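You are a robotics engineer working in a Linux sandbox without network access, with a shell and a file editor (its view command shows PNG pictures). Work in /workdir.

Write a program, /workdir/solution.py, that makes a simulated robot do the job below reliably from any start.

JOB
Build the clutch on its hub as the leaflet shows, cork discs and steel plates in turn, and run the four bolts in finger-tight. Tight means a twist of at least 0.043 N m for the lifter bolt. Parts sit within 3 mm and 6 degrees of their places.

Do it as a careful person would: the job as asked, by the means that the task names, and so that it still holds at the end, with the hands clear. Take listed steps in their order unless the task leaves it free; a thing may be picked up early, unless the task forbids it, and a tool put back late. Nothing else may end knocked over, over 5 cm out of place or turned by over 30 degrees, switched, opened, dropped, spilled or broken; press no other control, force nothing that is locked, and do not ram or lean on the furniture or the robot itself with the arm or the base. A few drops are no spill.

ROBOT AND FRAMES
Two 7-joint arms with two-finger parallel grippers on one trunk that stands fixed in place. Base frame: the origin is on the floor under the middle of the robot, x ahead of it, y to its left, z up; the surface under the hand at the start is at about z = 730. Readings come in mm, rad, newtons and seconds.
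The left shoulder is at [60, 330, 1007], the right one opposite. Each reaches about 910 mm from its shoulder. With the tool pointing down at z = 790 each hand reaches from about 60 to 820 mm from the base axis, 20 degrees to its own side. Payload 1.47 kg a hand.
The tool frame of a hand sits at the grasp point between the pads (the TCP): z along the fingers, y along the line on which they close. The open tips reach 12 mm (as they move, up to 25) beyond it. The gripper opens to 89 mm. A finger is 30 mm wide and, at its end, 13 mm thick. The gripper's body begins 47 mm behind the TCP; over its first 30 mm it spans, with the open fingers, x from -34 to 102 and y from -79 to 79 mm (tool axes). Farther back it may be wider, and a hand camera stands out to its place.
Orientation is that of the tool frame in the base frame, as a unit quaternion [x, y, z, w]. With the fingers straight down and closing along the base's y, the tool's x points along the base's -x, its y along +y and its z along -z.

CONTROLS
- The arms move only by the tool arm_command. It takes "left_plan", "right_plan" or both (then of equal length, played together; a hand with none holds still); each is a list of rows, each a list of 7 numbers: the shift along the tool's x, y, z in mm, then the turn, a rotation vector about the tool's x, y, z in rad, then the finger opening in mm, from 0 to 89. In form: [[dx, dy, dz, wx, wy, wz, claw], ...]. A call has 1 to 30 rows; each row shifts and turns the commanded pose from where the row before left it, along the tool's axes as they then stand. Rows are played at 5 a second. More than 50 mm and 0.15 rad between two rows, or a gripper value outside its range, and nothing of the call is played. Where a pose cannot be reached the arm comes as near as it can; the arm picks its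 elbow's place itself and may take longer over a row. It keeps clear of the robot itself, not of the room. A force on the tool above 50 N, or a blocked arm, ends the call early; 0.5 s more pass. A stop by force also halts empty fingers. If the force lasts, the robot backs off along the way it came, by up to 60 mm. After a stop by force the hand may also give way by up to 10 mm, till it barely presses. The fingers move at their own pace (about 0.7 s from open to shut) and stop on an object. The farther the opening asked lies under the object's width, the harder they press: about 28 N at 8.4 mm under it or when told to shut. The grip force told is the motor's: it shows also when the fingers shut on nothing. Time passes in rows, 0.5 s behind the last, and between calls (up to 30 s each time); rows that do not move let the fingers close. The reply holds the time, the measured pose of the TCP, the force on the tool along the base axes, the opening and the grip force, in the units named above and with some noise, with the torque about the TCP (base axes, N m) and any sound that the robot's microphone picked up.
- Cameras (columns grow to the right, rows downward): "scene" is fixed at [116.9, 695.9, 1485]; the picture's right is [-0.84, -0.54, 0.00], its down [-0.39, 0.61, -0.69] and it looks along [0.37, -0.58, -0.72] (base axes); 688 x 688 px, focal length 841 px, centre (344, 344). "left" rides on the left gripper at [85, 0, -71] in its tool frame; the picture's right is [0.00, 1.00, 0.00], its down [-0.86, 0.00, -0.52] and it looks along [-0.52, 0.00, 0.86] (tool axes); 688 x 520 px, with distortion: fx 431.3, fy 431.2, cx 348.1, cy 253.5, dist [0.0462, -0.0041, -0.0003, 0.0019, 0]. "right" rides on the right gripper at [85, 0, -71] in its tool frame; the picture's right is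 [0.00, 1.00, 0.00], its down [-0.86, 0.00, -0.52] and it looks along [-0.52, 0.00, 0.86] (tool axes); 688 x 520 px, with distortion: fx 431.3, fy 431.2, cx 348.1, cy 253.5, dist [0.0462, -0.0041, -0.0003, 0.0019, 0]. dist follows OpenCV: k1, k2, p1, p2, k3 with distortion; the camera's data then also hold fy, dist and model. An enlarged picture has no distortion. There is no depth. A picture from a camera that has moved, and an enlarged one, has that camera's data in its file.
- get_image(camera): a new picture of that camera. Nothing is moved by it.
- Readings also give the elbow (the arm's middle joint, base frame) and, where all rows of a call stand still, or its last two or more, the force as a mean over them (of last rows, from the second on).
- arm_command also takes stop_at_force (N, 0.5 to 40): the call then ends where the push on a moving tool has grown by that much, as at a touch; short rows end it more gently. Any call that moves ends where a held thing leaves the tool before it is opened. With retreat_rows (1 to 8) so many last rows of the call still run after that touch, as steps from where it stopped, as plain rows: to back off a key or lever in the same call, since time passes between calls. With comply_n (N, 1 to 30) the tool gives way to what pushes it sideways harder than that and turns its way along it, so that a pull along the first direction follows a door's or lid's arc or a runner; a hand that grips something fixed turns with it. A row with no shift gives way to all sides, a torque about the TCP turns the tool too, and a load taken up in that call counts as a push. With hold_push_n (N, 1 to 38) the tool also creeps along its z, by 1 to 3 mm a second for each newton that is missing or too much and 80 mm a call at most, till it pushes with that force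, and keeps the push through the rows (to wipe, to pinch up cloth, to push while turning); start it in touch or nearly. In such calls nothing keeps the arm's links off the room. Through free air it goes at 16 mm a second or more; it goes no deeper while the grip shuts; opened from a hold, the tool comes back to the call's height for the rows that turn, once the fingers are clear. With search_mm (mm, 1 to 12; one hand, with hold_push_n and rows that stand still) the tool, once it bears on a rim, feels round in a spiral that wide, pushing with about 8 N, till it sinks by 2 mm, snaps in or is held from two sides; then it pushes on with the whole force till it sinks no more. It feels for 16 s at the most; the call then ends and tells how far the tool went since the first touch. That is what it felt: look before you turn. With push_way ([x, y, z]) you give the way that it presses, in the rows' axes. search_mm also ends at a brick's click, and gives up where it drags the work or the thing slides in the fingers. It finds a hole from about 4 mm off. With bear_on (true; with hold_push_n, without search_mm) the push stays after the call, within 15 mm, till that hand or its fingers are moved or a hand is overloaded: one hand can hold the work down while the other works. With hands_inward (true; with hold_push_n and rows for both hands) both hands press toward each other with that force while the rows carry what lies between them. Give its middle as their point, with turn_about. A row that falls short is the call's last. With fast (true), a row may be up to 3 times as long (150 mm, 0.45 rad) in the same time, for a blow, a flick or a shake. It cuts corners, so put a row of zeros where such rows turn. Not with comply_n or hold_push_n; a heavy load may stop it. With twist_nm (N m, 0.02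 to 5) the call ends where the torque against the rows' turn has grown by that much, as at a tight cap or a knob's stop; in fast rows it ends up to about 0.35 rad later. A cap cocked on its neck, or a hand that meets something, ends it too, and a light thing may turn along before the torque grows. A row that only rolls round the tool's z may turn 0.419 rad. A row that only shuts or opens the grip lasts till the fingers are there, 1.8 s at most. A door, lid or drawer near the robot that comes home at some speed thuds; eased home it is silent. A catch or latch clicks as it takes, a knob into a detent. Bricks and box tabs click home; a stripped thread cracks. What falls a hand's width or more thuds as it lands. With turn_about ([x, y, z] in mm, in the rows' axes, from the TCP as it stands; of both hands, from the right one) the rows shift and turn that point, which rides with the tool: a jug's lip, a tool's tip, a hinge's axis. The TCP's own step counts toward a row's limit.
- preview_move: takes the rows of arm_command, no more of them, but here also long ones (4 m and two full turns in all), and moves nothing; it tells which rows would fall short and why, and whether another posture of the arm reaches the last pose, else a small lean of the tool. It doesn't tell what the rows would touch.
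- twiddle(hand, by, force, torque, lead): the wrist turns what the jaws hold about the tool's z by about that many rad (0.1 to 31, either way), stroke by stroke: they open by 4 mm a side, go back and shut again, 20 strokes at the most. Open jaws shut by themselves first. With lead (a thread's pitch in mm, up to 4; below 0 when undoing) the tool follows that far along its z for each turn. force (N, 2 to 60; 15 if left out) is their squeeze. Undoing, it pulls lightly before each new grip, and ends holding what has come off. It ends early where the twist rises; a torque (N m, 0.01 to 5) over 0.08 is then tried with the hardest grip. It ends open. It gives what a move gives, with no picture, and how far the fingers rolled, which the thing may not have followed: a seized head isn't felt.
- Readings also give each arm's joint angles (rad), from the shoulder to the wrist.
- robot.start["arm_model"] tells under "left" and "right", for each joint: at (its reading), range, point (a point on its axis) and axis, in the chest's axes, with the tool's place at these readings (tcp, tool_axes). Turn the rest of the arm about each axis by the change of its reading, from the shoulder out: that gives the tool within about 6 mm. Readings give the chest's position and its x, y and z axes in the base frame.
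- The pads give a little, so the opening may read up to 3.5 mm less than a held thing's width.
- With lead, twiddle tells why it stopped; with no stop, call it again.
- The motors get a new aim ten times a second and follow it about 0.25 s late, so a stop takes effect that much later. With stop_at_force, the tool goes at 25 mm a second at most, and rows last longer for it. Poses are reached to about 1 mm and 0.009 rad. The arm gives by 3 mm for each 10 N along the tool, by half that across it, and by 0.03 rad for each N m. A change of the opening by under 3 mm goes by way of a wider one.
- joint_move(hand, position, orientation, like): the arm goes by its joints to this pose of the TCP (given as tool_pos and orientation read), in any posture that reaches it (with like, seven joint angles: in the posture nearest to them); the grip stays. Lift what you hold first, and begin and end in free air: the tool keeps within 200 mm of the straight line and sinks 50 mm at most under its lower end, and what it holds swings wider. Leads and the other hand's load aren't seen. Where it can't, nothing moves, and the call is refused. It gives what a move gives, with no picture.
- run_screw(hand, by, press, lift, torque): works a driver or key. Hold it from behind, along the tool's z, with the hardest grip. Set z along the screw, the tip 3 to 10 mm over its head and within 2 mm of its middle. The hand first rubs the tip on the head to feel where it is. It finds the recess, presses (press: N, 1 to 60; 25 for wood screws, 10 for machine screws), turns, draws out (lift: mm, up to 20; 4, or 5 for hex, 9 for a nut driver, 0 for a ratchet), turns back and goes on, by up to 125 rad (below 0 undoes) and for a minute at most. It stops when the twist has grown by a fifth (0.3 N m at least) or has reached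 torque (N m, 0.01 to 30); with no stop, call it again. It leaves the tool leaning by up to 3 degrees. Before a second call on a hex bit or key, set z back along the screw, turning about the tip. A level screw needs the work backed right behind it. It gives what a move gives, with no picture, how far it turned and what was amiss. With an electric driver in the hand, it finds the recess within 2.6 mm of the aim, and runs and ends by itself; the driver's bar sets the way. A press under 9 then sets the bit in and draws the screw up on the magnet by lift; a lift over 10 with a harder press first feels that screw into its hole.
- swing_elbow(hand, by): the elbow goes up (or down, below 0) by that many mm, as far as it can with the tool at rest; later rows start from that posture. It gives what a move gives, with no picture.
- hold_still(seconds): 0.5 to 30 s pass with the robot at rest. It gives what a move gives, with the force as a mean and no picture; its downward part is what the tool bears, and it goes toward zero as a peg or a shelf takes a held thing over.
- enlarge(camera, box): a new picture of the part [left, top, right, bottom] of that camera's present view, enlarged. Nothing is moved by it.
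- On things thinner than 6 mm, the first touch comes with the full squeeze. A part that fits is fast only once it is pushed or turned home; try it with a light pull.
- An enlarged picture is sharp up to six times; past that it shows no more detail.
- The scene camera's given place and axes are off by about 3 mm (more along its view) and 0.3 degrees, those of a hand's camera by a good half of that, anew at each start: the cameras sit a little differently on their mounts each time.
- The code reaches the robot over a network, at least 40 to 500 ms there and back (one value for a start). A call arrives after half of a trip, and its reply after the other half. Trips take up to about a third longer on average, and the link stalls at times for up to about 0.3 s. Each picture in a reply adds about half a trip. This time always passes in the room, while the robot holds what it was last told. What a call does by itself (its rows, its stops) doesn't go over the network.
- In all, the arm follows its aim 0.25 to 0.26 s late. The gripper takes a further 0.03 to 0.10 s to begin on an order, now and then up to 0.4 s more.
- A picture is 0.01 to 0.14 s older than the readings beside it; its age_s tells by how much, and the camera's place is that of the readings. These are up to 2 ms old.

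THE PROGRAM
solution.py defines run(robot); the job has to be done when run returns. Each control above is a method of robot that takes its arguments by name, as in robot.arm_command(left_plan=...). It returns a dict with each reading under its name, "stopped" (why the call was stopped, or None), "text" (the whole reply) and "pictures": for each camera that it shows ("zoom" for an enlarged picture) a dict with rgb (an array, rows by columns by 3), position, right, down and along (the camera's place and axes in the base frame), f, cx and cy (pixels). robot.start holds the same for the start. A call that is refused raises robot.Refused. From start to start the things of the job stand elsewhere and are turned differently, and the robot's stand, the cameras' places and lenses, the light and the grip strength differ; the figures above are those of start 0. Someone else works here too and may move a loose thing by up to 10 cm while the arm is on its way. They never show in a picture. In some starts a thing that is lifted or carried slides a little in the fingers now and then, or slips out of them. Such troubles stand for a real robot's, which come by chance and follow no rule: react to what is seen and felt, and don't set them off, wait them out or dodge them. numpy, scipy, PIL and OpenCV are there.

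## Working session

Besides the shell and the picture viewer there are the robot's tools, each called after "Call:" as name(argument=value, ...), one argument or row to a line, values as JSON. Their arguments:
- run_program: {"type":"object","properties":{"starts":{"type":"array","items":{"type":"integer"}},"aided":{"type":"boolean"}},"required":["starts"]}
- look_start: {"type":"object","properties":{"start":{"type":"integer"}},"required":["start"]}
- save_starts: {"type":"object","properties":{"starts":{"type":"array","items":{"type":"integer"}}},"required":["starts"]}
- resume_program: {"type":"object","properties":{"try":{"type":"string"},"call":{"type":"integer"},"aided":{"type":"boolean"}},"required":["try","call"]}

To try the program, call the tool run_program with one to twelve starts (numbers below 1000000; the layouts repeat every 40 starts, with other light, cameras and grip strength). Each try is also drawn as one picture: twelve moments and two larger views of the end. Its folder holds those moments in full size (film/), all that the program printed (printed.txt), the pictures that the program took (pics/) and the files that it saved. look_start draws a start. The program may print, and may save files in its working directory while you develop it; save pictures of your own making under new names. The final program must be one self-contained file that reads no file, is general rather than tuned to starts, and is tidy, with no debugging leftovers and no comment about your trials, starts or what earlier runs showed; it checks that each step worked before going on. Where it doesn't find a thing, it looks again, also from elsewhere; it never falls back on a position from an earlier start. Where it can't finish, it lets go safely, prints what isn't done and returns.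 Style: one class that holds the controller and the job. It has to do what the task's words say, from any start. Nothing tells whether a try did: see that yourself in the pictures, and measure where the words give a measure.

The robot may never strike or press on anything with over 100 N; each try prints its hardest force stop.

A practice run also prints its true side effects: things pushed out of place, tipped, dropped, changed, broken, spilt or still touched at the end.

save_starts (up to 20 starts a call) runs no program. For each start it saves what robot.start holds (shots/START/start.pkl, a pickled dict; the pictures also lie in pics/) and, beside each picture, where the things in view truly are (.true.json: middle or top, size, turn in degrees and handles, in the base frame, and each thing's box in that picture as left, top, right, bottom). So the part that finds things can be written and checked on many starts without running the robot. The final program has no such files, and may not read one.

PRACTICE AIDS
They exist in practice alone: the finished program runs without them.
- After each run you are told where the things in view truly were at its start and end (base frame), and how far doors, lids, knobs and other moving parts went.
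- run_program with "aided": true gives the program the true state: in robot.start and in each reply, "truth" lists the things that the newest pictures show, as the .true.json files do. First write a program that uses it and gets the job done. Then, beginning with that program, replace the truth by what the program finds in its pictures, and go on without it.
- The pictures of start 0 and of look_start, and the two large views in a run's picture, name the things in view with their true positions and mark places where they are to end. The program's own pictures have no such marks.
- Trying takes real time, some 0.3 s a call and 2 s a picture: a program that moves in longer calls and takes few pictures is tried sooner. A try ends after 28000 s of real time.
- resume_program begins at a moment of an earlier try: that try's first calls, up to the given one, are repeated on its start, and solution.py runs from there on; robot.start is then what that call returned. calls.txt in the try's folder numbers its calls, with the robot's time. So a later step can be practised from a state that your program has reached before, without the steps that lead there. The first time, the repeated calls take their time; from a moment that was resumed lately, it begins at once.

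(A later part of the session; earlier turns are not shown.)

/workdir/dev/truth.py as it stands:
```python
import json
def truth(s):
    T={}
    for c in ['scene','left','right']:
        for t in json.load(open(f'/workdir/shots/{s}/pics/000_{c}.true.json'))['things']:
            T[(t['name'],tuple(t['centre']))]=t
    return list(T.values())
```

```bash
cd /workdir; cat src/d_hand.py; cat dev/build.py dev/fake.py dev/why.py; ls dev
```

```text
# ------------------------------------------------------------- hand and arm

CAMERA_WAY = unit([-0.5175, 0, 0.8557])
MOUNT = (np.array([85.0, 0, -71]), np.array([[0, 1, 0], np.cross(CAMERA_WAY, [0, 1, 0]), CAMERA_WAY]).T)
FRAME = np.array([688, 520])
LENS_FOCAL, LENS_CENTRE = 431.3, np.array([348.1, 253.5])
WIDE_OPEN = 89.0


def tip_reach(opening):
    """How far the finger tips stand beyond the tool's origin."""
    return np.sqrt(52.7 ** 2 - (opening / 2 - 9.5) ** 2) - 27.3


def hand_boxes(opening, shut=None):
    """Boxes (low corner, high corner) that the hand fills as it shuts; in its tool frame, fingers first."""
    shut = opening if shut is None else shut
    half, tip = opening / 2, max(tip_reach(opening), tip_reach(shut))
    finger = [((-15.5, shut / 2, tip - 57), (15.5, half + 9.5, tip)),
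              ((-15.5, shut / 2, tip - 57), (15.5, half + 12.8, tip - 4)),
              ((-16, half, -95), (16, 44 + 0.82 * half, tip - 35 - half / 2))]
    mirrored = [((x0, -y1, z0), (x1, -y0, z1)) for (x0, y0, z0), (x1, y1, z1) in finger]
    body = [((-38, -52, -160), (38, 52, -46)), ((30, -16, -102), (109, 16, -60)),
            ((-58, -25, -122), (-30, 25, -80)), ((-48, -48, -290), (48, 48, -160))]
    return np.array([box for pair in zip(finger, mirrored) for box in pair] + body, float)


def box_corners(boxes):
    return np.stack([boxes[..., corner, [0, 1, 2]] for corner in product((0, 1), repeat=3)], -2)


def finger_outline(opening):
    """Places and tangents of the fingers' outline as the hand camera sees it."""
    half, tip = opening / 2, tip_reach(opening)
    rows = []
    for side in (-1, 1):
        rows += [(x, side * half, tip - 1.2, 1, 0, 0) for x in np.arange(-10, 10.1, 1.5)]
        rows += [(-15, side * half, tip - z, 0, 0, 1) for z in np.arange(6, 26, 1.5)]
        rows += [(16, side * (half + 6.8), tip - z, 0, 0, 1) for z in np.arange(5, 17, 1.5)]
        rows += [(15.03, side * (half + y), tip - 1.38, 0, 1, 0) for y in np.arange(3, 6.1, 0.4)]
    rows = np.array(rows)
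    return rows[:, :3], rows[:, 3:]


def mount_from_fingers(views, opening):
    """The pose of a hand camera in its tool frame that puts the fingers where these views show them."""
    points, tangents = finger_outline(opening)
    shift = np.zeros(3)
    for search in (2.5, 0.5, 0):
        found = []
        for view in views:
            view.pose = (MOUNT[0] + shift, MOUNT[1])
            seen = in_sight(view, points)
            pixels, normals, slopes = edge_frames(view, points[seen], tangents[seen], 0)
            found.append((view, pixels, normals, -slopes[:, :3]))
        slopes = np.vstack([item[3] for item in found])
        if search:
            reach = 9 * search * norm(slopes).max() / 3
            profiles = [edge_profiles(*item[:3], reach, reach / 40) for item in found]
            offsets, worth = profiles[0][0], np.minimum(np.vstack([p[1] for p in profiles]), 1)
            trials = np.random.default_rng(0).normal(size=(20000, 3)) * search
            columns = np.rint((trials @ slopes.T - offsets[0]) / (reach / 40)).astype(int)
            scores = worth[np.arange(len(worth)), np.clip(columns, 0, len(offsets) - 1)].mean(1)
            shift = shift + trials[scores.argmax()]
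        else:
            offsets, trust = np.hstack([nearest_edges(*item[:3], 4.0) for item in found])
            shift = shift + np.linalg.lstsq(slopes * trust[:, None], offsets * trust, rcond=None)[0]
    return MOUNT[0] + shift, MOUNT[1]


def arm_chain(model, angles):
    """Points and axes of the joints, and the tool's pose, for these joint angles."""
    origin, axes = model.chest, np.eye(3)
    points, ways = [], []
    for way, point, angle in zip(model.axes, model.points, angles - model.at):
        points.append(axes @ point + origin)
        ways.append(axes @ way)
        step = turn(way * angle)
        origin, axes = origin + axes @ (point - step @ point), axes @ step
    return np.array(points), np.array(ways), compose((origin, axes), model.tool)


def arm_angles(model, pose, lean=0.0):
    """Joint angles for a tool pose with the elbow up and leaning inward by so many mm, or None."""
    wrist = pose[0] - 247 * pose[1][:, 2] - model.shoulder
    if norm(wrist) > 720:
        return None
    bearing = heading(wrist)
    inward = spoke(bearing + 90) * model.side
    angles = np.array([model.side * np.radians(bearing), 0.2, 0, 1.7, 0, 1.5, 0])
    left = arm_chain(model, angles)[2][1].T @ pose[1]
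    angles[6] = model.side * np.arctan2(left[1, 0] - left[0, 1], left[0, 0] + left[1, 1])
    for leaning in (False, True) if lean else (False,):
        for _ in range(30):
            points, ways, tool = arm_chain(model, angles)
            if leaning:
                row = np.r_[np.cross(ways[:3], points[3] - points[:3]) @ inward, 0, 0, 0, 0]
                off = lean - (points[3] - model.shoulder) @ inward
            else:
                row, off = np.eye(7)[2] * 200, -200 * angles[2]
            miss = np.r_[pose[0] - tool[0], 200 * turn_of(pose[1] @ tool[1].T), off]
            if norm(miss) < 0.05:
                break
            slopes = np.vstack([np.cross(ways, tool[0] - points).T, 200 * ways.T, row])
            step = np.linalg.solve(slopes.T @ slopes + 9 * np.eye(7), slopes.T @ miss)
            angles = angles + step * min(1, 0.4 / abs(step).max())
    angles[6] = wrap(angles[6], 2 * np.pi)
    inside = (angles > model.limits[:, 0] + 0.1) & (angles < model.limits[:, 1] - 0.1)
    return angles if norm(miss[:6]) < 0.3 and inside.all() and angles[3] > 0.6 else None


def forearm_edge(points, ways):
    """The least y of the right forearm, whose motor stands out sideways at the elbow."""
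    along = unit(points[4] - points[3])
    return min((points[3] - 120 * ways[3])[1] - 32, (points[3] + 100 * along - 100 * ways[3])[1] - 45)
import glob,sys,re
src=''.join(open(f).read() for f in sorted(glob.glob('/workdir/src/*.py')))
if sys.argv[1:]==['final']:
    src=''.join(l for l in src.splitlines(True) if not l.rstrip().endswith('#D'))
else:
    src+=open('/workdir/dev/hooks.py').read()
    for a in sys.argv[1:]:
        if ':' in a: src=src.replace('RESUME = None','RESUME = (%r, %s)'%tuple(a.split(':')))
        else: src+='\n\n'+open(f'/workdir/dev/{a}.py').read()
open('/workdir/solution.py','w').write(src); compile(src,'solution.py','exec'); print(len(src.splitlines()),'lines')
from lib import *
def fake(start=0):
    S=pickle.load(open(f'/workdir/shots/{start}/start.pkl','rb')); S['arm_model']=pickle.load(open('/workdir/runs/007_start0/arm.pkl','rb')); c=Clutch(Record(start=S,Refused=ValueError))
    def swing_to(hand,pose,angles):
        c.aim[hand]=pose; c.state[hand+'_joint angles']=angles; c.state[hand+'_tool_pos']=pose[0]; c.state[hand+'_orientation']=Rotation.from_matrix(pose[1]).as_quat(); return True
    def set_claw(hand,o,rows=1): c.state[hand+'_opening']=o; c.claw[hand]=o
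    c.swing_to=swing_to; c.set_claw=set_claw; c.calibrate=lambda h:0
    return c
def restore(run,call=None):
    c=fake(); d0=None
    with open(glob.glob(f'/workdir/runs/{run}*/states.pk')[0] if not os.path.exists(f'/workdir/runs/{run}') else f'/workdir/runs/{run}/states.pk','rb') as f:
        while 1:
            try: n,d=pickle.load(f)
            except EOFError: break
            if call is None or n<=call: d0=d
    c.__dict__.update(pickle.loads(__import__('zlib').decompress(d0) if d0[0]==0x78 else d0))
    for h in HANDS:
        q=c.__dict__.get('_q',{}).get(h); q=c.posture(h,c.aim[h]) if q is None else q
        c.swing_to(h,c.aim[h],q); c.state[h+'_opening']=c.load[h].width if c.load[h] else c.claw[h]
    return c
from fake import *
import re
def why(c,hand,pose):
    obstacles=c.obstacles(hand)
    high, over, rest = c.lifted(hand, c.aim[hand]), c.lifted(hand, pose), c.rest_pose(hand)
    P=dict(now=c.joints(hand),**{k:c.posture(hand,v) for k,v in dict(high=high,over=over,rest=rest,pose=pose).items()})
    for k,q in P.items(): print('   ',k,None if q is None else np.degrees(q).round())
    for a,b in (('now','high'),('high','over'),('high','rest'),('rest','over'),('over','pose')):
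        if P[a] is None or P[b] is None: continue
        R=[];A=[];H=[]
        for s in np.linspace(0,1,9):
            q=P[a]+s*(P[b]-P[a]); p=arm_chain(c.arms[hand],q)[2]
            R.append(c.room(p,obstacles,c.opening(hand))); A.append(c.arm_room(hand,q,obstacles)+12); H.append(c.lowest(hand,p))
        print('   ',a,b,c.swing_is_clear(hand,P[a],P[b],obstacles),np.round(R),np.round(A),np.round(H))
if __name__=='__main__':
  for run,n in (('055_start22',128),('055_start22',172),('055_start9',125),('055_start9',163),('055_start0',616),('056_start22',0),('056_start1',0)):
    L=[l for l in open(f'/workdir/runs/{run}/log.txt') if 'NO TRAVEL' in l and (n==0 or l.startswith('[%d/'%n))][0]
    n=int(L[1:].split('/')[0]); print(run,L.strip())
    hand=L.split()[3]; p,z,x=[np.array(v.split(),float) for v in re.findall(r'\[([^\]/]*)\]',L)]
    z=unit(z); x=unit(x-z*(x@z)); c=restore(run,n)
    why(c,hand,(p,np.c_[x,np.cross(z,x),z]))
__pycache__
bh.py
bh2.py
build.py
e1.py
e2.py
e3.py
e4.py
e5.py
e6.py
e7.py
e8.py
ed.py
fake.py
hooks.py
hubs.pkl
layouts.py
lg.sh
lib.py
m_hub.py
m_noise.py
m_parts.py
meas.py
mon.log
mon.sh
mont.py
noise.pkl
prof1.py
q.py
q2.py
reg.py
rib.py
rib2.py
rib3.py
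show.py
star1.py
star2.py
surv.py
t1.py
t2.py
t3.py
t4.py
t5.py
t6.py
t7.py
t8.py
t9.py
tests.py
truth.py
under.py
why.py
x1.py
x2.py
x3.py
x4.py
x5.py
x6.py
x7.py
xlib.py
```

```bash
cd /workdir; cat dev/hooks.py dev/lg.sh dev/x7.py dev/lib.py; python3 dev/layouts.py 2>&1 | head -60
```

```text
# ---- development hooks (not part of the final program)
import zlib as _zlib, pickle as _pk, os as _os, time as _time
np.set_printoptions(precision=2, suppress=True, linewidth=200, legacy='1.25')
_LOG = open('log.txt', 'a', buffering=1) if _os.path.basename(_os.getcwd()) not in ('dev', 'workdir') else None
_N = [0, 0]
RESUME = None
LIMIT, WALL, _OVER, _WAIT, _T0 = 3600, 6600, [], {}, _os.times()[4]
def wall(): return _os.times()[4] - _T0
def log(*a):
    print('[%d/%d]' % tuple(_N), *a, file=_LOG)
def desc(t): return '%s %s tilt %.1f yaw %.1f sc %.2f' % (t.kind, t.pose[0], degrees_between(t.pose[1][:, 2], UP), heading(t.pose[1][:, 0]), getattr(t, 'score', 0))
def _hook():
    call, picture, init = Clutch.call, Clutch.picture, Clutch.__init__
    last = [None]
    def call2(self, control, **k):
        self._q = {h: self.joints(h) for h in HANDS}
        if last[0] not in (None, 'enlarge'):
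            with open('states.pk', 'ab') as f: _pk.dump((_N[0], _zlib.compress(_pk.dumps({a: b for a, b in self.__dict__.items() if a not in ('robot', 'state', 'views')}), 1)), f)
        if (self.state['t'] > LIMIT or wall() > WALL) and not _OVER:
            _OVER.append(1); log('TIME LIMIT'); raise self.robot.Refused('time limit of the trial')
        t0 = wall(); r = call(self, control, **k); _N[0] += 1; last[0] = control; _WAIT[control] = round(_WAIT.get(control, 0) + wall() - t0, 1)
        if r.get('stopped'): log(control, 'STOP', r['stopped'].split(';')[0].split('(the readings')[0][:110].replace('the force on the tool changed by as much as was asked', 'touch'))
        for key in r:
            if 'sound' in key or 'heard' in key: log('SOUND', r[key])
        if control == 'joint_move':
            q = np.array(r[k['hand'] + '_joint angles'])
            if abs(q - k['like']).max() > 0.3: log('JOINTS DIFFER', np.degrees(q).round(), 'asked', np.degrees(k['like']).round(), r[k['hand'] + '_tool_pos'], r[k['hand'] + '_elbow'])
        if control == 'twiddle' or 'search_mm' in k: log(' | '.join(l for l in r['text'].split('\n') if not l.startswith(('left', 'right', 'chest', 't:')))[:420])
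        return r
    def picture2(self, hand, box=(0, 0, *FRAME)):
        v = picture(self, hand, box); _N[1] += 1
        d = dict(png=cv2.imencode('.jpg', v.rgb[..., ::-1], [1, 97, cv2.IMWRITE_JPEG_SAMPLING_FACTOR, cv2.IMWRITE_JPEG_SAMPLING_FACTOR_444])[1], pose=v.pose, tool=v.tool, focal=v.focal, centre=v.centre, hand=hand, opening=self.opening(hand), n=tuple(_N), aim=self.aim[hand], measured=self.measured(hand), q=self.state[hand + '_joint angles'], truth=self.state.get('truth'))
        with open('views.pk', 'ab') as f: _pk.dump(d, f)
        return v
    def init2(self, robot):
        if 'arm_model' not in robot.start: robot.start['arm_model'] = _pk.load(open('/workdir/runs/007_start0/arm.pkl', 'rb'))
        extra = 'chest position' not in robot.start
        if extra: robot.start.update(robot.hold_still(seconds=.5))
        init(self, robot)
        if RESUME:
            _N[0] = RESUME[1] + extra; path = '/workdir/runs/%s/states.pk' % RESUME[0]
            if _os.path.exists(path):
                with open(path, 'rb') as f:
                    while True:
                        try: n, d = _pk.load(f)
                        except EOFError: break
                        if n <= RESUME[1]: keep = d
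                    self.__dict__.update(_pk.loads(_zlib.decompress(keep) if keep[0] == 0x78 else keep))
                for h in HANDS:
                    if norm(self.aim[h][0] - self.measured(h)[0]) > 3: self.aim[h] = self.measured(h)
    Clutch.call, Clutch.picture, Clutch.__init__ = call2, picture2, init2
_hook()
#!/bin/bash
# usage: lg.sh run fromstep [tostep]
awk -v a="STEP $2 " -v b="STEP ${3:-99} " 'index($0,a){p=1} index($0,b){p=0} p' /workdir/runs/$1/log.txt | grep -v "peaks\| travel \|  again\| hub hub\|  hint" | cut -c1-${W:-170}
del STEPS[3:]
import glob,pickle,sys,os,time,json
sys.path.insert(0,'/workdir/dev')
from mont import mont
_src=''.join(open(_f).read() for _f in sorted(glob.glob('/workdir/src/*.py'))); open('/tmp/all_src.py','w').write(_src); exec(compile(_src,'/tmp/all_src.py','exec'),globals())
np.set_printoptions(precision=2,suppress=True,linewidth=200)
def oldviews(run,tag):
    L=pickle.load(open(f'/workdir/runs/{run}/log.pkl','rb'))
    return [make_view(l['pics']['zoom']) for l in L if l['name']=='enlarge' and l['tag']==tag]
def draw(view,things,im=None,sc=1,col=(0,255,0),covers=()):
    im=cv2.resize(view.rgb[...,::-1].copy(),None,fx=sc,fy=sc,interpolation=cv2.INTER_CUBIC) if im is None else im
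    for t in things:
        P,T=outline(view,t.kind,t.pose,covers)
        for u in (project(view,P)+.5)*sc-.5: cv2.circle(im,(int(u[0]*16),int(u[1]*16)),14,col,-1,cv2.LINE_AA,4)
    return im
def desc(t): return '%s %s tilt %.1f yaw %.1f sc %.2f'%(t.kind,t.pose[0],degrees_between(t.pose[1][:,2],UP),heading(t.pose[1][:,0]),getattr(t,'score',0))
def pklviews(run,tag=None):
    out=[]
    for c in pickle.load(open(f'/workdir/runs/{run}/views.pkl','rb')):
        if tag is None or c['tag']==tag:
            c['rgb']=cv2.imdecode(c['png'],1)[...,::-1]; v=make_view(c); v.raw=c; out.append(v)
    return out
def runviews(run,idx=None):
    out={}; f=open(glob.glob(f'/workdir/runs/{run}*/views.pk')[0] if not os.path.exists(f'/workdir/runs/{run}') else f'/workdir/runs/{run}/views.pk','rb')
    while 1:
        try: d=pickle.load(f)
        except EOFError: break
        if idx is not None and d['n'][1] not in idx: continue
        rgb=np.ascontiguousarray(cv2.imdecode(d.pop('png'),1)[...,::-1]); v=Record(rgb=rgb,blurred={},free=np.ones(rgb.shape[:2],np.uint8),**d)
        for block in hand_boxes(min(v.opening,89))[:6]:
            c=project(v,to_world(v.tool,box_corners(block+[[-.5],[.5]]))); cv2.fillConvexPoly(v.free,cv2.convexHull(np.rint(c).astype(np.int32)),0)
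        out[d['n'][1]]=v
    return out
def show(run,idx,cols=4,w=480,out='/workdir/view/a.png'):
    V=runviews(run,idx); ims=[]
    for i,v in V.items():
        im=v.rgb[...,::-1].copy(); cv2.putText(im,'%d (%d)'%(i,v.n[0]),(8,30),0,1,(0,255,255),2); ims.append(im)
    mont(ims,cols,out,w)
def log(*a): print(*a)
def wall(): return 0
Traceback (most recent call last):
  File "/workdir/dev/layouts.py", line 3, in <module>
    H=pickle.load(open('hubs.pkl','rb')); H={k:v[:2] for k,v in H.items()}
                  ~~~~^^^^^^^^^^^^^^^^^
FileNotFoundError: [Errno 2] No such file or directory: 'hubs.pkl'
```

```bash
cd /workdir; cat src/c_fit.py
```

```text
# ------------------------------------------------------ pictures and fitting

def make_view(picture):
    """A picture without distortion, with the pose of its camera."""
    u, _, v = np.linalg.svd(np.array([picture["right"], picture["down"], picture["along"]]).T)
    rgb = np.asarray(picture["rgb"])
    return Record(rgb=rgb, pose=(np.array(picture["position"], float), u @ v), focal=picture["f"],
                  centre=np.array([picture["cx"], picture["cy"]]) - 0.5, blurred={},
                  free=np.ones(rgb.shape[:2], np.uint8))


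def project(view, points):
    local = to_local(view.pose, points)
    return view.centre + view.focal * local[..., :2] / np.maximum(local[..., 2:], 1.0)


def on_level(view, pixels, z):
    """Where the rays through these pixels meet the height z."""
    flat = (np.asarray(pixels, float) - view.centre) / view.focal
    rays = np.concatenate([flat, np.ones_like(flat[..., :1])], -1) @ view.pose[1].T
    return view.pose[0] + rays * ((z - view.pose[0][2]) / np.minimum(rays[..., 2], -1e-3))[..., None]


def sample(image, pixels, border=cv2.BORDER_REPLICATE):
    grid = np.asarray(pixels, np.float32)
    rows = grid.reshape(-1, grid.shape[-2] if grid.ndim > 2 else 1, 2)
    values = cv2.remap(image, rows, None, cv2.INTER_LINEAR, borderMode=border)
    return values.reshape(grid.shape[:-1] + image.shape[2:])


def in_sight(view, points):
    """Which points fall inside the picture and beside the fingers."""
    return sample(view.free, project(view, points), cv2.BORDER_CONSTANT) > 0


def log_image(view, blur=0.8):
    if blur not in view.blurred:
        smooth = cv2.GaussianBlur(view.rgb.astype(np.float32), (0, 0), blur)
        view.blurred[blur] = np.log(smooth + 25)
    return view.blurred[blur]


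def behind_tubes(points, eye, tubes, skin=0.3):
    """Which points the tubes hide from the eye; a negative skin fattens the tubes."""
    way = eye - points
    x, y, inner, outer, bottom, top = tubes.T[..., None]
    rise = np.where(abs(way[:, 2]) < 1e-6, 1e-6, way[:, 2])
    ends = np.clip((np.array([bottom + skin, top - skin]) - points[:, 2]) / rise, 0, 1)
    first, last = ends.min(0), ends.max(0)
    start, flat = points[:, 0] - x + 1j * (points[:, 1] - y), way[:, 0] + 1j * way[:, 1] + 1e-6
    near, *far = (abs(start + t * flat) for t in (np.clip(-(start / flat).real, first, last), first, last))
    return ((last > first) & (near < outer - skin) & (np.maximum(*far) > inner + skin)).any(0)


def behind_things(points, view, things, skin=-0.8):
    hidden, centre = np.zeros(len(points), bool), points.mean(0)
    sight, size = unit(view.pose[0] - centre), norm(points - centre).max()
    for thing in things:
        model, offset = SHAPES[thing.kind], thing.pose[0] - centre
        if norm(offset - sight * (offset @ sight)) < size + np.hypot(model.radius, model.height):
            hidden |= behind_tubes(to_local(thing.pose, points), to_local(thing.pose, view.pose[0]), model.tubes, skin)
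    return hidden


def spring_envelope(eye):
    """The outline of a spring at any twist: its end coils and the flanks between them."""
    ends = SHAPES["spring"].edges
    sight, sideways = unit(eye - ends[:, :3]), unit(np.cross(ends[:, 3:6], eye - ends[:, :3]))
    sideways *= WIRE * np.sign(sideways[:, 2:] * ends[:, 9:10] + 1e-9)
    facing = sight[:, 2] * ends[:, 9]
    rims = np.c_[ends[:, :3] + sideways, ends[:, 3:6]][(facing > 0) | ((sight * ends[:, 6:9]).sum(1) > 0)]
    bore = np.c_[ends[:, :3] - sideways, ends[:, 3:6]][facing > 0.45]
    flanks = flank_lines(eye, 0, 0, 7.85, 2, 20) if norm(unit(eye - 11 * UP)[:2]) > 0.3 else rims[:0]
    return np.vstack([rims, bore, flanks])


def spring_coils(eye):
    """Both sides of a spring's wire, where no other coil hides them."""
    middles, tangents = COIL[2::4], np.gradient(COIL, axis=0)[2::4]
    sideways = WIRE * unit(np.cross(tangents, eye - middles))
    points = np.vstack([middles + sideways, middles - sideways])
    sight = unit(eye - points)
    ahead = sight @ COIL.T - (sight * points).sum(1)[:, None]
    apart = (COIL ** 2).sum(1) - 2 * points @ COIL.T + (points ** 2).sum(1)[:, None] - ahead ** 2
    hidden = ((apart < (0.95 * WIRE) ** 2) & (ahead > 0)).any(1)
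    return np.c_[points, np.tile(unit(tangents), (2, 1))][~hidden]


def flank_lines(eye, x, y, radius, bottom, top):
    across = unit(np.cross(UP, eye - [x, y, 0])) * radius
    axis = np.outer(np.arange(bottom, top + 0.1, 1.0 if radius < 4 else 1.5), UP) + [x, y, 0]
    return np.c_[np.vstack([axis - across, axis + across]), np.tile(UP, (2 * len(axis), 1))]


def outline(view, kind, pose, covers=(), round_only=False):
    """Places and tangents of the edges of a shape that the view shows."""
    model = SHAPES[kind]
    eye = to_local(pose, view.pose[0])
    if kind == "spring":
        edges = spring_envelope(eye) if round_only else spring_coils(eye)
    else:
        edges = model.edges[model.edges[:, 10] > 0] if round_only else model.edges
        sight = unit(eye - edges[:, :3])
        edges = edges[(sight[:, 2] * edges[:, 9] > 0) | ((sight * edges[:, 6:9]).sum(1) > 0.1), :6]
        edges = np.vstack([edges] + [flank_lines(eye, *flank) for flank in model.flanks
                                     if abs(unit(eye - [*flank[:2], flank[4]])[2]) < 0.96])
        edges = edges[~behind_tubes(edges[:, :3], eye, model.tubes)]
    points, tangents = to_world(pose, edges[:, :3]), edges[:, 3:] @ pose[1].T
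    if not len(points):
        return points, tangents
    seen = in_sight(view, points) & ~behind_things(points, view, covers)
    return points[seen], tangents[seen]


def edge_frames(view, points, tangents, origin):
    """Pixels, their normals, and how far each moves along its normal as the pose changes."""
    pixels = project(view, points)
    along = unit(project(view, points + 0.1 * tangents) - pixels)
    normals = np.c_[along[:, 1], -along[:, 0]]
    depth = to_local(view.pose, points)[:, 2:]
    slope = np.c_[view.focal * normals, -((pixels - view.centre) * normals).sum(1)] / depth
    slope = slope @ view.pose[1].T
    return pixels, normals, np.c_[slope, np.cross(points - origin, slope)]


def edge_profiles(view, pixels, normals, reach, step):
    """Offsets along the normals, and the contrast found at each."""
    count = int(np.ceil(reach / step)) + 1
    offsets = np.arange(-count, count + 1) * step
    blur = 0.8 if step < 1.1 else 1.6 if step < 2.2 else 3.0
    values = sample(log_image(view, blur), pixels[:, None] + offsets[:, None] * normals[:, None])
    return offsets[1:-1], norm(values[:, 2:] - values[:, :-2]) * (blur + 0.5) / step


def edge_worth(contrast):
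    return contrast ** 2 / (contrast ** 2 + 0.15 ** 2)


def nearest_edges(view, pixels, normals, reach):
    """Offset of the best edge near each pixel, and how much it can be trusted."""
    step = max(0.5, reach / 8)
    offsets, contrast = edge_profiles(view, pixels, normals, reach * 1.3, step)
    before, here, after = contrast[:, :-2], contrast[:, 1:-1], contrast[:, 2:]
    peaks = here * (here >= before) * (here >= after)
    best = (np.sqrt(peaks) * np.exp(-(offsets[1:-1] / reach) ** 2)).argmax(1)
    rows = np.arange(len(best))
    before, here, after = before[rows, best], here[rows, best], after[rows, best]
    shift = np.clip(0.5 * (before - after) / (before - 2 * here + after - 1e-6), -0.5, 0.5)
    return offsets[1 + best] + shift * step, edge_worth(peaks[rows, best])


def moved(pose, change):
    return pose[0] + change[:3], turn(change[3:]) @ pose[1]


def change_between(start, end):
    return np.r_[end[0] - start[0], turn_of(end[1] @ start[1].T)]


def spread(across, upward, tilt, twist):
    """Covariance of a pose from deviations in mm and degrees."""
    return np.diag(np.r_[across, across, upward, np.radians([tilt, tilt, twist])] ** 2)


def pixels_per_mm(view, point):
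    return view.focal / max(to_local(view.pose, point)[2], 20.0)


def camera_doubt(view, thing):
    """How far a camera that is not quite where it should be may misplace a thing."""
    error = 0.6 + 0.005 * norm(view.pose[0] - thing.pose[0])
    return spread(error, error, 1.2, 1.2)


def search_pose(view, kind, pose, doubt, covers, round_only):
    """Random search, coarse to fine, for the pose whose edges lie on the most contrast."""
    random = np.random.default_rng(0)
    root = np.linalg.cholesky(doubt)
    for scale in (1.0, 0.4, 0.15):
        points, tangents = outline(view, kind, pose, covers, round_only)
        if len(points) < 12:
            break
        pixels, normals, slopes = edge_frames(view, points, tangents, pose[0])
        slopes = slopes @ root * scale
        reach = min(3 * norm(slopes).max(), 120)
        if reach < 2.5:
            break
        step = max(0.7, reach / 22)
        offsets, contrast = edge_profiles(view, pixels, normals, reach, step)
        worth = edge_worth(contrast) + 0.25 * np.minimum(contrast, 1)
        worth[:, [0, -1]] = 0
        grid = np.mgrid[-3:3:41j, -3:3:41j].reshape(2, -1).T @ np.linalg.svd(slopes, False)[2][:2]
        trials, rows = np.vstack([grid, random.normal(size=(2000, 6))]), np.arange(len(points))
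        for jitter in (0.3, 0.18, 0.1, 0.05, 0):
            columns = np.rint((trials @ slopes.T - offsets[0]) / step).astype(int)
            scores = worth[rows, np.clip(columns, 0, len(offsets) - 1)].mean(1)
            elite = trials[np.argsort(0.004 * (trials ** 2).sum(1) - scores)[:25]]
            trials = np.vstack([elite, np.repeat(elite, 24, 0) + jitter * random.normal(size=(600, 6))])
        pose = moved(pose, root @ elite[0] * scale)
    return pose


def share_met(view, pixels, normals, met):
    """The share of edges that the picture shows running the right way, in the direction where it is least."""
    ways = 1.2 * np.stack([normals, normals[:, ::-1] * [1, -1]], 1)
    across, along = norm(sample(log_image(view, 1.6), pixels[:, None] + ways)
                         - sample(log_image(view, 1.6), pixels[:, None] - ways)).T
    met = met * np.exp(-(np.arctan2(along, across) / 0.6) ** 4)
    shares = np.linalg.solve(normals.T @ normals + 1e-3 * np.eye(2), normals.T @ (normals * met[:, None]))
    return np.linalg.eigvals(shares).real.min() * min(1, len(met) / 30)


def polish_pose(view, kind, pose, prior, doubt, covers, round_only=False):
    """Robust least squares on the nearest edges; the score is the share of edges that are met."""
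    weight = np.linalg.inv(doubt)
    fine = 0.5 + 0.12 * pixels_per_mm(view, pose[0])
    for reach in fine * np.array([3.0, 2.2, 1.6, 1.6]):
        points, tangents = outline(view, kind, pose, covers, round_only)
        if len(points) < 12:
            return Record(kind=kind, pose=pose, doubt=doubt, score=0.0, proof=0.0)
        pixels, normals, slopes = edge_frames(view, points, tangents, pose[0])
        offsets, trust = nearest_edges(view, pixels, normals, reach)
        change, strayed = np.zeros(6), change_between(prior, pose)
        for _ in range(4):
            misses = offsets - slopes @ change
            weights = trust / (1 + (misses / (0.4 * reach)) ** 2) ** 2 / (1.5 * fine) ** 2
            system = slopes.T @ (slopes * weights[:, None]) + weight
            change = np.linalg.solve(system, slopes.T @ (weights * offsets) - weight @ strayed)
        pose = moved(pose, change)
    met = trust * np.exp(-0.5 * (misses / fine) ** 2)
    return Record(kind=kind, pose=pose, doubt=np.linalg.inv(system), score=met.sum() / max(len(met), 30),
                  proof=share_met(view, pixels + offsets[:, None] * normals, normals, met))


def best_twist(view, kind, pose, covers):
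    """The turn about a shape's own axis at which its edges fit best."""
    period = SHAPES[kind].period
    reach = 1 + 0.6 * pixels_per_mm(view, pose[0])
    best = (-1.0, pose)
    for angle in np.arange(24) * period / 24 - period / 2:
        trial = (pose[0], pose[1] @ about_z(angle))
        points, tangents = outline(view, kind, trial, covers)
        if len(points) >= 12:
            offsets, trust = nearest_edges(view, *edge_frames(view, points, tangents, pose[0])[:2], reach)
            score = (trust * np.exp(-(offsets / reach) ** 2)).mean()
            if score > best[0]:
                best = (score, trial)
    return best[1]


def fit(view, kind, pose, doubt, covers=(), any_twist=False):
    """The thing of this kind that the view shows near a pose."""
    found = search_pose(view, kind, pose, doubt, covers, any_twist)
    if any_twist:
        rough = polish_pose(view, kind, found, pose, doubt, covers, True)
        if rough.score < 0.6 * LIKELY:
            return rough
        twisted = best_twist(view, kind, rough.pose, covers)
        pose = (pose[0], pose[1] @ rough.pose[1].T @ twisted[1])
        found = search_pose(view, kind, twisted, 2 * rough.doubt + spread(0.4, 0.6, 1, 1), covers, False)
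    return polish_pose(view, kind, found, pose, doubt, covers)


def convincing(found, extra=0.0):
    """Whether a fit is good enough; a bolt has so few edges that it has to prove more."""
    return found.score > LIKELY + extra and (found.kind != "bolt" or found.proof > 0.3 + extra)
```

```bash
cd /workdir; for s in 41 42 43 46 48 49 52 53 55 60 61 63; do echo "== $s: $(tail -1 runs/060_start$s/printed.txt | cut -c1-150)"; grep "STEP" runs/060_start$s/log.txt | awk '{printf "%s:%s@%d ", $3,$4,$5}'; echo; done; cd dev; python3 layouts.py | cut -c1-220
```

```text
== 41: Not done: these parts are not fitted: spring, star plate, bolt, bolt, bolt, bolt.
0:cork@199 1:steel@238 2:cork@282 3:steel@322 4:cork@368 5:steel@412 6:cork@456 7:gold@497 8:spring@539 9:spring@820 10:spring@878 11:spring@1020 
== 42: Not done: these parts are not fitted: spring, star plate, bolt, bolt, bolt, bolt.
0:cork@134 1:steel@179 2:cork@221 3:steel@260 4:cork@338 5:steel@379 6:cork@420 7:gold@458 8:spring@499 9:spring@576 10:spring@612 11:spring@711 
== 43: Not done: these parts are not fitted: bolt, bolt, bolt.
0:cork@87 1:steel@122 2:cork@157 3:steel@187 4:cork@232 5:steel@260 6:cork@291 7:gold@326 8:spring@362 9:spring@395 10:spring@429 11:spring@465 12:star@501 13:bolt@720 14:bolt@857 
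== 46: Not done: these parts are not fitted: steel plate, cork disc, pressure plate, spring, spring, spring, spring, star plate, bolt, bolt, bolt, bolt.
0:cork@111 1:steel@162 2:cork@211 3:steel@244 4:cork@577 5:steel@605 
== 48: Not done: these parts are not fitted: spring, spring, spring, spring, star plate, bolt, bolt, bolt, bolt.
0:cork@185 1:steel@229 2:cork@260 3:steel@299 4:cork@339 5:steel@376 6:cork@430 7:gold@469 8:spring@511 
== 49: Not done: these parts are not fitted: spring, star plate, bolt, bolt, bolt, bolt.
0:cork@103 1:steel@131 2:cork@196 3:steel@225 4:cork@257 5:steel@287 6:cork@342 7:gold@376 8:spring@412 9:spring@537 10:spring@599 11:spring@926 
== 52: Not done: these parts are not fitted: bolt.
0:cork@179 1:steel@222 2:cork@294 3:steel@356 4:cork@395 5:steel@433 6:cork@511 7:gold@572 8:spring@609 9:spring@654 10:spring@690 11:spring@731 12:star@772 13:bolt@1192 14:bolt@1444 15:bolt@1763 16:bolt@1868 
== 53: Not done: these parts are not fitted: spring, spring, spring, spring, star plate, bolt, bolt, bolt, bolt.
0:cork@131 1:steel@164 2:cork@198 3:steel@233 4:cork@284 5:steel@317 6:cork@351 7:gold@388 8:spring@426 
== 55: Not done: these parts are not fitted: bolt, bolt, bolt, bolt.
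0:cork@163 1:steel@199 2:cork@230 3:steel@260 4:cork@330 5:steel@378 6:cork@428 7:gold@463 8:spring@500 9:spring@535 10:spring@574 11:spring@644 12:star@685 13:bolt@746 
== 60: Not done: these parts are not fitted: bolt.
0:cork@121 1:steel@161 2:cork@257 3:steel@290 4:cork@378 5:steel@424 6:cork@462 7:gold@521 8:spring@563 9:spring@648 10:spring@761 11:spring@890 12:star@1092 13:bolt@1158 14:bolt@1345 15:bolt@1693 16:bolt@1936 
== 61: The clutch is built and its four bolts are finger-tight.
0:cork@92 1:steel@123 2:cork@166 3:steel@196 4:cork@227 5:steel@261 6:cork@292 7:gold@326 8:spring@362 9:spring@463 10:spring@511 11:spring@591 12:star@682 13:bolt@762 14:bolt@951 15:bolt@1084 16:bolt@1283 
== 63: Not done: these parts are not fitted: bolt, bolt, bolt, bolt.
0:cork@155 1:steel@199 2:cork@259 3:steel@296 4:cork@341 5:steel@379 6:cork@436 7:gold@481 8:spring@522 9:spring@564 10:spring@609 11:spring@653 12:star@691 13:bolt@733 
0 [429. -24.] steel(-58,-82,738)r101 | missing {'lifter': 1}
1 [530. -25.] springT90(81,-54) spring(-19,39,749)r44 | missing {'lifter': 1}
2 [530. -25.] springT90(79,-8) boltT71(177,-110) | missing {'lifter': 1}
3 [380. -75.] steel(-35,76,737)r83 cork(-70,54,739)r88 boltT180(-37,-100) | missing {'lifter': 1}
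4 [429. -24.]  | missing {'lifter': 1}
5 [430. -75.] cork(84,-37,745)r92 steel(-10,0,742)r10 | missing {'lifter': 1}
6 [529. -25.] springT90(-7,89) bolt(-23,-59,749)r64 | missing {'blue': 1, 'lifter': 1}
7 [479. -74.] steel(29,-90,744)r95 cork(-67,65,737)r94 spring(21,46,749)r50 | missing {'lifter': 1}
8 [ 380. -124.] springT90(81,-5) bolt(61,2,740)r61 | missing {'lifter': 1}
9 [430. -26.] steel(-37,-96,740)r103 springT90(76,40) spring(16,37,749)r40 spring(-22,40,749)r46 bolt(-54,-3,749)r54 | missing {'lifter': 1}
10 [380. -76.] spring(-45,-10,749)r46 spring(12,38,749)r40 | missing {'lifter': 1}
11 [380. -76.] spring(2,38,749)r38 | missing {'lifter': 3}
12 [ 479. -174.] steel(-81,-22,740)r84 gold(-47,-82,750)r95 bolt(28,39,749)r48 | missing {'lifter': 1}
13 [ 431. -126.] springT90(245,80) spring(-13,-34,749)r36 | missing {'lifter': 1}
14 [ 430. -126.] springT90(87,0) spring(-43,41,749)r60 star(50,-20,742)r54 | missing {'lifter': 1}
15 [430. -25.]  | missing {'lifter': 1}
16 [329. -25.] steel(-43,-91,741)r101 springT90(115,-107) spring(-42,14,749)r45 | missing {'lifter': 1}
17 [379. -74.] spring(-4,41,749)r41 | missing {'steel': 1}
18 [380. -74.]  | missing {'lifter': 1}
19 [480. -75.] steel(-44,88,742)r98 springT90(83,-56) | missing {'blue': 1}
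20 [ 329. -125.] springT90(78,28) bolt(37,-52,749)r64 boltT71(78,-73) | missing {'lifter': 1}
21 [530. -24.] spring(-33,-19,749)r38 | missing {'lifter': 1}
22 [380. -73.]  | missing {'lifter': 1}
23 [429. -24.] boltT180(-90,30) | missing {'lifter': 1}
24 [430. -25.] spring(-33,-39,749)r51 | missing {'lifter': 1}
25 [ 539. -135.] cork(-84,-22,739)r87 springT90(21,97) | missing {'lifter': 1}
26 [330. -26.] steel(-40,-69,736)r79 springT90(71,85) springT90(114,101) boltT100(164,-109) boltT71(260,-49) | missing {'lifter': 1}
27 [582. -68.] spring(2,-64,749)r64 | missing {'blue': 1}
28 [529. -24.] springT90(86,-19) bolt(-41,1,749)r41 | missing {'lifter': 1}
29 [683. -77.]  | missing {'lifter': 1}
30 [377. -25.] steel(-76,-27,739)r80 | missing {'lifter': 1}
31 [ 433. -121.] spring(37,28,749)r47 spring(-34,23,749)r41 | missing {'lifter': 1}
32 [ 527. -130.] cork(-78,43,739)r89 boltT71(-107,-59) | missing {'blue': 1}
33 [ 719. -274.] springT90(-310,124) | missing {'blue': 2}
34 [431. -28.] cork(-48,70,737)r85 spring(-30,-30,749)r42 boltT71(148,134) boltT100(273,108) | missing {'blue': 1}
35 [530. -32.] cork(-46,80,737)r93 steel(-74,67,739)r100 springT90(119,-54) | missing {'lifter': 1}
36 [377. -73.] cork(54,78,738)r95 | missing {'lifter': 1}
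37 [335. -27.] steel(1,-93,741)r93 steel(-26,-93,740)r97 | missing {'lifter': 1}
38 [324. -25.] bolt(-38,-12,749)r40 | missing {'lifter': 1}
39 [376. -76.] boltT71(13,83) bolt(8,42,749)r43 | missing {'blue': 1}
```

```bash
cd /workdir; grep STEP runs/060_start61/log.txt | sed -n '1p;9p;14p;17p' | cut -c1-220; tail -2 runs/060_start61/log.txt; for s in 43 55 63 52 60; do echo == $s; W=140 dev/lg.sh 060_start$s 13 | grep -v "HEIGHT\|  bolt bolt\|inspect\|STOP" | tail -22; done
```

```text
[94/73] STEP 0 cork 92.9 cpu 34 wall 267 {'joint_move': 21.9, 'arm_command': 1.0, 'enlarge': 104.3}
[282/140] STEP 8 spring 362.0 cpu 67 wall 585 {'joint_move': 58.6, 'arm_command': 108.3, 'enlarge': 197.9}
[543/250] STEP 13 bolt 762.2 cpu 157 wall 1208 {'joint_move': 150.4, 'arm_command': 255.3, 'enlarge': 353.5}
[736/331] STEP 16 bolt 1283.1 cpu 187 wall 1889 {'joint_move': 163.1, 'arm_command': 727.7, 'enlarge': 470.5}
[818/365] HEIGHT 59.7 hex 23.0 [0.62 0.29 0.21] 1494.3
[819/365] travel right 0 [ 550. -320. 1250.] [  1. -26.   0. 116.  -1.  45.   2.]
== 43
[682/339] SHOVE right bolt [ 390.81 -164.94  745.84] tilt 179.6 yaw -159.4 sc 0.79 rel [ 10.96 -89.9   -2.36] way [0.87 0.5  0.  ] 21.0 z [-
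[689/341]   shoved [18.19 10.5   0.  ]
[695/343] GONE bolt [ 404.66 -156.94  745.84] tilt 179.6 yaw -159.4 sc 0.79
[696/344] NEW bolt [ 394.93 -163.32  751.33] tilt 179.7 yaw -160.0 sc 0.74
[699/346] SHOVE left bolt [ 394.32 -164.4   749.43] tilt 179.5 yaw -160.0 sc 0.74 rel [ 14.57 -89.4    1.23] way [ 0.87 -0.5   0.  ] 21.0 z 
[706/348]   shoved [ 18.19 -10.5    0.  ]
[713/351] GONE bolt [ 408.18 -172.4   749.43] tilt 179.5 yaw -160.0 sc 0.74
[714/352] NEW bolt [ 393.04 -163.25  751.24] tilt 179.7 yaw 152.5 sc 0.73
[718/355] SHOVE right bolt [ 392.92 -162.49  749.39] tilt 179.6 yaw 152.5 sc 0.73 rel [ 13.07 -87.41   1.19] way [1. 0. 0.] 21.0 z [ 0.    0
[724/357]   shoved [21.  0.  0.]
[735/363] SHOVE right bolt [ 403.36 -162.65  748.04] tilt 179.8 yaw 152.5 sc 0.73 rel [ 23.54 -87.59  -0.16] way [0.94 0.34 0.  ] 21.0 z [-0
[741/365]   shoved [19.73  7.18 -0.  ]
[751/371] SHOVE right bolt [ 413.04 -159.92  746.69] tilt 179.7 yaw 152.5 sc 0.73 rel [ 33.25 -84.9   -1.51] way [0.94 0.34 0.  ] 21.0 z [-0
[757/373]   shoved [19.73  7.18  0.  ]
[768/379] SHOVE right bolt [ 422.5  -156.96  746.45] tilt 179.7 yaw 152.5 sc 0.73 rel [ 42.68 -81.92  -1.75] way [1. 0. 0.] 21.0 z [ 0.    0
[774/381]   shoved [21. -0.  0.]
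[785/387] SHOVE right bolt [ 432.94 -156.7   746.3 ] tilt 179.7 yaw 152.5 sc 0.73 rel [ 53.12 -81.66  -1.9 ] way [0.87 0.5  0.  ] 21.0 z [ 0
[790/388]   shoved [18.19 10.5   0.  ]
[801/394] SHOVE right bolt [ 443.1  -152.41  746.43] tilt 179.6 yaw 152.5 sc 0.73 rel [ 63.29 -77.39  -1.77] way [0.5  0.87 0.  ] 21.0 z [ 0
[806/395]   shoved [10.5  18.19  0.  ]
[817/401] SHOVE left bolt [ 450.   -143.34  746.26] tilt 179.6 yaw 152.5 sc 0.73 rel [ 70.18 -68.32  -1.94] way [0.17 0.98 0.  ] 21.0 z [ 0.
[823/402]   shoved [ 3.65 20.68  0.  ]
== 55
[505/248] STEP 13 bolt 746.2 cpu 177 wall 1231 {'joint_move': 125.2, 'arm_command': 242.2, 'enlarge': 357.1}
[508/250] NO SHOVE bolt [463.87 -12.99 763.35] tilt 179.7 yaw -169.8 sc 0.55
[511/252] NO SHOVE bolt [463.87 -12.99 763.35] tilt 179.7 yaw -169.8 sc 0.55
[514/254] NO SHOVE bolt [463.87 -12.99 763.35] tilt 179.7 yaw -169.8 sc 0.55
[517/256] NO SHOVE bolt [463.87 -12.99 763.35] tilt 179.7 yaw -169.8 sc 0.55
[520/258] NO SHOVE bolt [463.87 -12.99 763.35] tilt 179.7 yaw -169.8 sc 0.55
[523/260] NO SHOVE bolt [463.87 -12.99 763.35] tilt 179.7 yaw -169.8 sc 0.55
[526/262] NO SHOVE bolt [463.87 -12.99 763.35] tilt 179.7 yaw -169.8 sc 0.55
[529/264] NO SHOVE bolt [463.87 -12.99 763.35] tilt 179.7 yaw -169.8 sc 0.55
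[532/266] NO SHOVE bolt [463.87 -12.99 763.35] tilt 179.7 yaw -169.8 sc 0.55
[535/268] NO SHOVE bolt [463.87 -12.99 763.35] tilt 179.7 yaw -169.8 sc 0.55
[538/270] NO SHOVE bolt [463.87 -12.99 763.35] tilt 179.7 yaw -169.8 sc 0.55
[541/272] NO SHOVE bolt [463.87 -12.99 763.35] tilt 179.7 yaw -169.8 sc 0.55
[544/274] NO SHOVE bolt [463.87 -12.99 763.35] tilt 179.7 yaw -169.8 sc 0.55
[547/276] NO SHOVE bolt [463.87 -12.99 763.35] tilt 179.7 yaw -169.8 sc 0.55
== 63
[507/246] SHOVE right bolt [357.82 -13.35 745.59] tilt 179.8 yaw 175.2 sc 0.68 rel [-71.87  11.05  -2.61] way [0.17 0.98 0.  ] 21.0 z [ 0.78
[514/248]   shoved [ 3.65 20.68 -0.  ]
[532/258] SHOVE left bolt [360.07  -1.54 745.96] tilt 179.8 yaw 175.2 sc 0.68 rel [-69.63  22.84  -2.24] way [0. 1. 0.] 21.0 z [ 0.79  0.   
[535/258] JOINTS DIFFER [ 50.  -1.  18. 142. -78.  48.  38.] asked [ 68.  -1.  -0. 142. -78.  48.  39.] [350.7, -27.8, 895.5] [77.7, 289.9, 
[540/260]   shoved [-0. 21. -0.]
[555/270] SHOVE left bolt [361.03   8.59 745.96] tilt 179.9 yaw 175.2 sc 0.68 rel [-68.64  32.98  -2.24] way [-0.17  0.98  0.  ] 21.0 z [ 0.
[562/272]   shoved [-3.65 20.68 -0.  ]
[577/282] SHOVE right bolt [358.97  19.53 746.1 ] tilt 179.7 yaw 175.2 sc 0.68 rel [-70.72  43.95  -2.1 ] way [-0. -1.  0.] 21.0 z [ 0.5  -0
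[584/284]   shoved [  0. -21.   0.]
[598/293] SHOVE right bolt [358.53  10.47 746.25] tilt 179.7 yaw 175.2 sc 0.68 rel [-71.14  34.89  -1.95] way [0.17 0.98 0.  ] 49.0 z [ 0.49
[605/295]   shoved [ 8.51 48.26  0.  ]
[617/302] SHOVE left bolt [363.8   50.25 746.13] tilt 179.9 yaw 175.2 sc 0.68 rel [-65.88  74.62  -2.07] way [0.87 0.5  0.  ] 21.0 z [-0.  0
[622/303]   shoved [18.19 10.5   0.  ]
[635/311] SHOVE left bolt [374.56  55.78 746.19] tilt 179.9 yaw 175.2 sc 0.68 rel [-55.11  80.15  -2.01] way [1. 0. 0.] 21.0 z [ 0.  0. -1.]
[640/312]   shoved [21.  0.  0.]
[653/320] SHOVE right bolt [386.18  55.44 745.95] tilt 179.7 yaw 175.2 sc 0.68 rel [-43.53  79.82  -2.25] way [1. 0. 0.] 21.0 z [ 0.   -0.5 
[659/321]   shoved [21.  0.  0.]
[670/327] SHOVE right bolt [396.99  55.69 745.97] tilt 179.8 yaw 175.2 sc 0.68 rel [-32.7   80.06  -2.23] way [0.94 0.34 0.  ] 21.0 z [ 0.17
[677/329]   shoved [19.73  7.18 -0.  ]
[688/335] SHOVE right bolt [407.9  60.1 745.8] tilt 180.0 yaw 175.2 sc 0.68 rel [-21.77  84.47  -2.4 ] way [1. 0. 0.] 21.0 z [ 0.   -0.5  -0
[695/337]   shoved [21. -0. -0.]
[701/339] GONE bolt [423.9  60.1 745.8] tilt 180.0 yaw 175.2 sc 0.68
== 52
[1143/533]   shoved [  3.68 -20.51   4.44]
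[1150/536] GONE bolt [ 588.18 -171.63  739.79] tilt 100.2 yaw -35.3 sc 0.55
[1158/542] NEW bolt [ 585.91 -172.35  741.49] tilt 101.1 yaw 49.3 sc 0.54
[1162/545] SHOVE right bolt [ 586.52 -173.1   740.31] tilt 100.3 yaw 51.5 sc 0.54 rel [96.62  2.34  0.48] way [0. 1. 0.] 21.0 z [-0.5   0.  
[1169/547]   shoved [-0. 21. -0.]
[1177/550] GONE bolt [ 586.52 -157.1   740.31] tilt 100.3 yaw 51.5 sc 0.54
[1178/551] NEW bolt [ 584.32 -150.81  740.94] tilt 100.2 yaw -33.0 sc 0.54
[1182/554] SHOVE right bolt [ 583.86 -151.12  740.53] tilt 100.2 yaw -33.0 sc 0.54 rel [94.6  20.24  0.72] way [-0.17  0.98  0.  ] 21.0 z [ 
[1188/555]   shoved [-4.18 19.54  3.2 ]
[1195/558] GONE bolt [ 581.26 -136.38  740.53] tilt 100.2 yaw -33.0 sc 0.54
[1206/566] NEW bolt [ 577.27 -141.18  739.84] tilt 106.0 yaw 29.7 sc 0.69
[1210/569] SHOVE right bolt [ 578.35 -141.98  740.49] tilt 106.5 yaw 27.3 sc 0.69 rel [90.04 28.   -0.41] way [-0. -1.  0.] 21.0 z [-0.5   0
[1216/571]   shoved [  0. -21.  -0.]
[1223/574] GONE bolt [ 578.35 -157.98  740.49] tilt 106.5 yaw 27.3 sc 0.69
[1235/583] NEW bolt [ 584.83 -158.25  739.33] tilt 99.9 yaw 75.6 sc 0.61
[1239/586] SHOVE right bolt [ 583.96 -159.03  739.11] tilt 100.3 yaw 73.5 sc 0.61 rel [94.48 13.   -0.71] way [-0. -1.  0.] 21.0 z [-0.5   0
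[1245/588]   shoved [ -0. -21.   0.]
[1252/591] GONE bolt [ 583.96 -175.03  739.11] tilt 100.3 yaw 73.5 sc 0.61
[1260/597] NEW bolt [ 584.36 -171.85  734.47] tilt 85.7 yaw 122.3 sc 0.49
[1264/600] GONE bolt [ 584.36 -171.85  734.47] tilt 85.7 yaw 122.3 sc 0.49
[1272/606] NEW bolt [ 583.58 -172.77  734.89] tilt 85.2 yaw 123.7 sc 0.49
[1276/609] GONE bolt [ 583.58 -172.77  734.89] tilt 85.2 yaw 123.7 sc 0.49
== 60
[1199/526]   shoved [  3.65 -20.68  -0.  ]
[1206/529] GONE bolt [ 442.42 -158.65  732.31] tilt 70.8 yaw 92.1 sc 0.55
[1207/530] NEW bolt [ 441.96 -158.68  734.74] tilt 71.2 yaw 103.4 sc 0.48
[1211/533] SHOVE right bolt [ 442.26 -159.86  734.17] tilt 70.6 yaw 104.1 sc 0.48 rel [105.32 -28.21  -0.45] way [ 0.94 -0.34  0.  ] 21.0 z 
[1216/534]   shoved [19.73 -7.18  0.  ]
[1223/537] GONE bolt [ 457.3  -165.34  734.17] tilt 70.6 yaw 104.1 sc 0.48
[1250/554] NEW bolt [ 448.29 -178.34  737.24] tilt 72.1 yaw 59.0 sc 0.61
[1255/558] SHOVE right bolt [ 450.38 -171.4   735.86] tilt 71.8 yaw 60.4 sc 0.61 rel [117.16 -37.37   1.05] way [1. 0. 0.] 21.0 z [ 0. -0. -
[1260/559]   shoved [21.  0.  0.]
[1267/562] GONE bolt [ 466.38 -171.4   735.86] tilt 71.8 yaw 60.4 sc 0.61
[1273/567] NEW bolt [ 464.25 -172.18  734.96] tilt 71.5 yaw 64.0 sc 0.53
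[1277/570] grip right bolt cost 4.0 room 8.6 at [ 461.56 -160.46  737.69] below 5.0 width 14.0 clash -3.1 z [ 0.1  -0.46 -0.88]
[1284/572]   close in [-0.94 -0.4   3.32] depth 1.7 of 5.0 aside 1.0 push 3.6
[1291/575] grip right bolt cost 8.0 room 8.1 at [ 461.85 -160.39  736.31] below 5.0 width 14.0 clash -1.8 z [ 0.1  -0.46 -0.88]
[1297/577]   close in [1.06 0.46 3.19] depth 1.8 of 5.0 aside 1.1 push 6.0
[1304/580] grip right bolt cost 12.0 room 7.0 at [ 460.92 -160.83  735.69] below 5.0 width 14.0 clash -1.1 z [ 0.1  -0.46 -0.88]
[1311/582]   close in [0.25 0.39 3.61] depth 1.4 of 5.0 aside 0.3 push 6.7
[1318/585] grip right bolt cost 16.0 room 7.4 at [ 461.37 -162.09  737.11] below 5.0 width 14.0 clash -2.6 z [ 0.1  -0.46 -0.88]
[1318/585] SHOVE right bolt [ 464.2  -174.6   732.59] tilt 70.6 yaw 64.2 sc 0.53 rel [131.94 -40.37  -2.02] way [1. 0. 0.] 21.0 z [ 0.  0. -
[1323/586]   shoved [21.  0.  0.]
[1334/592] grip left bolt cost 8.9 room 9.0 at [ 475.92 -160.91  735.88] below 5.0 width 14.0 clash -1.7 z [ 0.14 -0.77 -0.62]
[1340/594]   close in [ 2.51 -1.29  2.26] depth 2.7 of 5.0 aside 2.3 push 5.2
```

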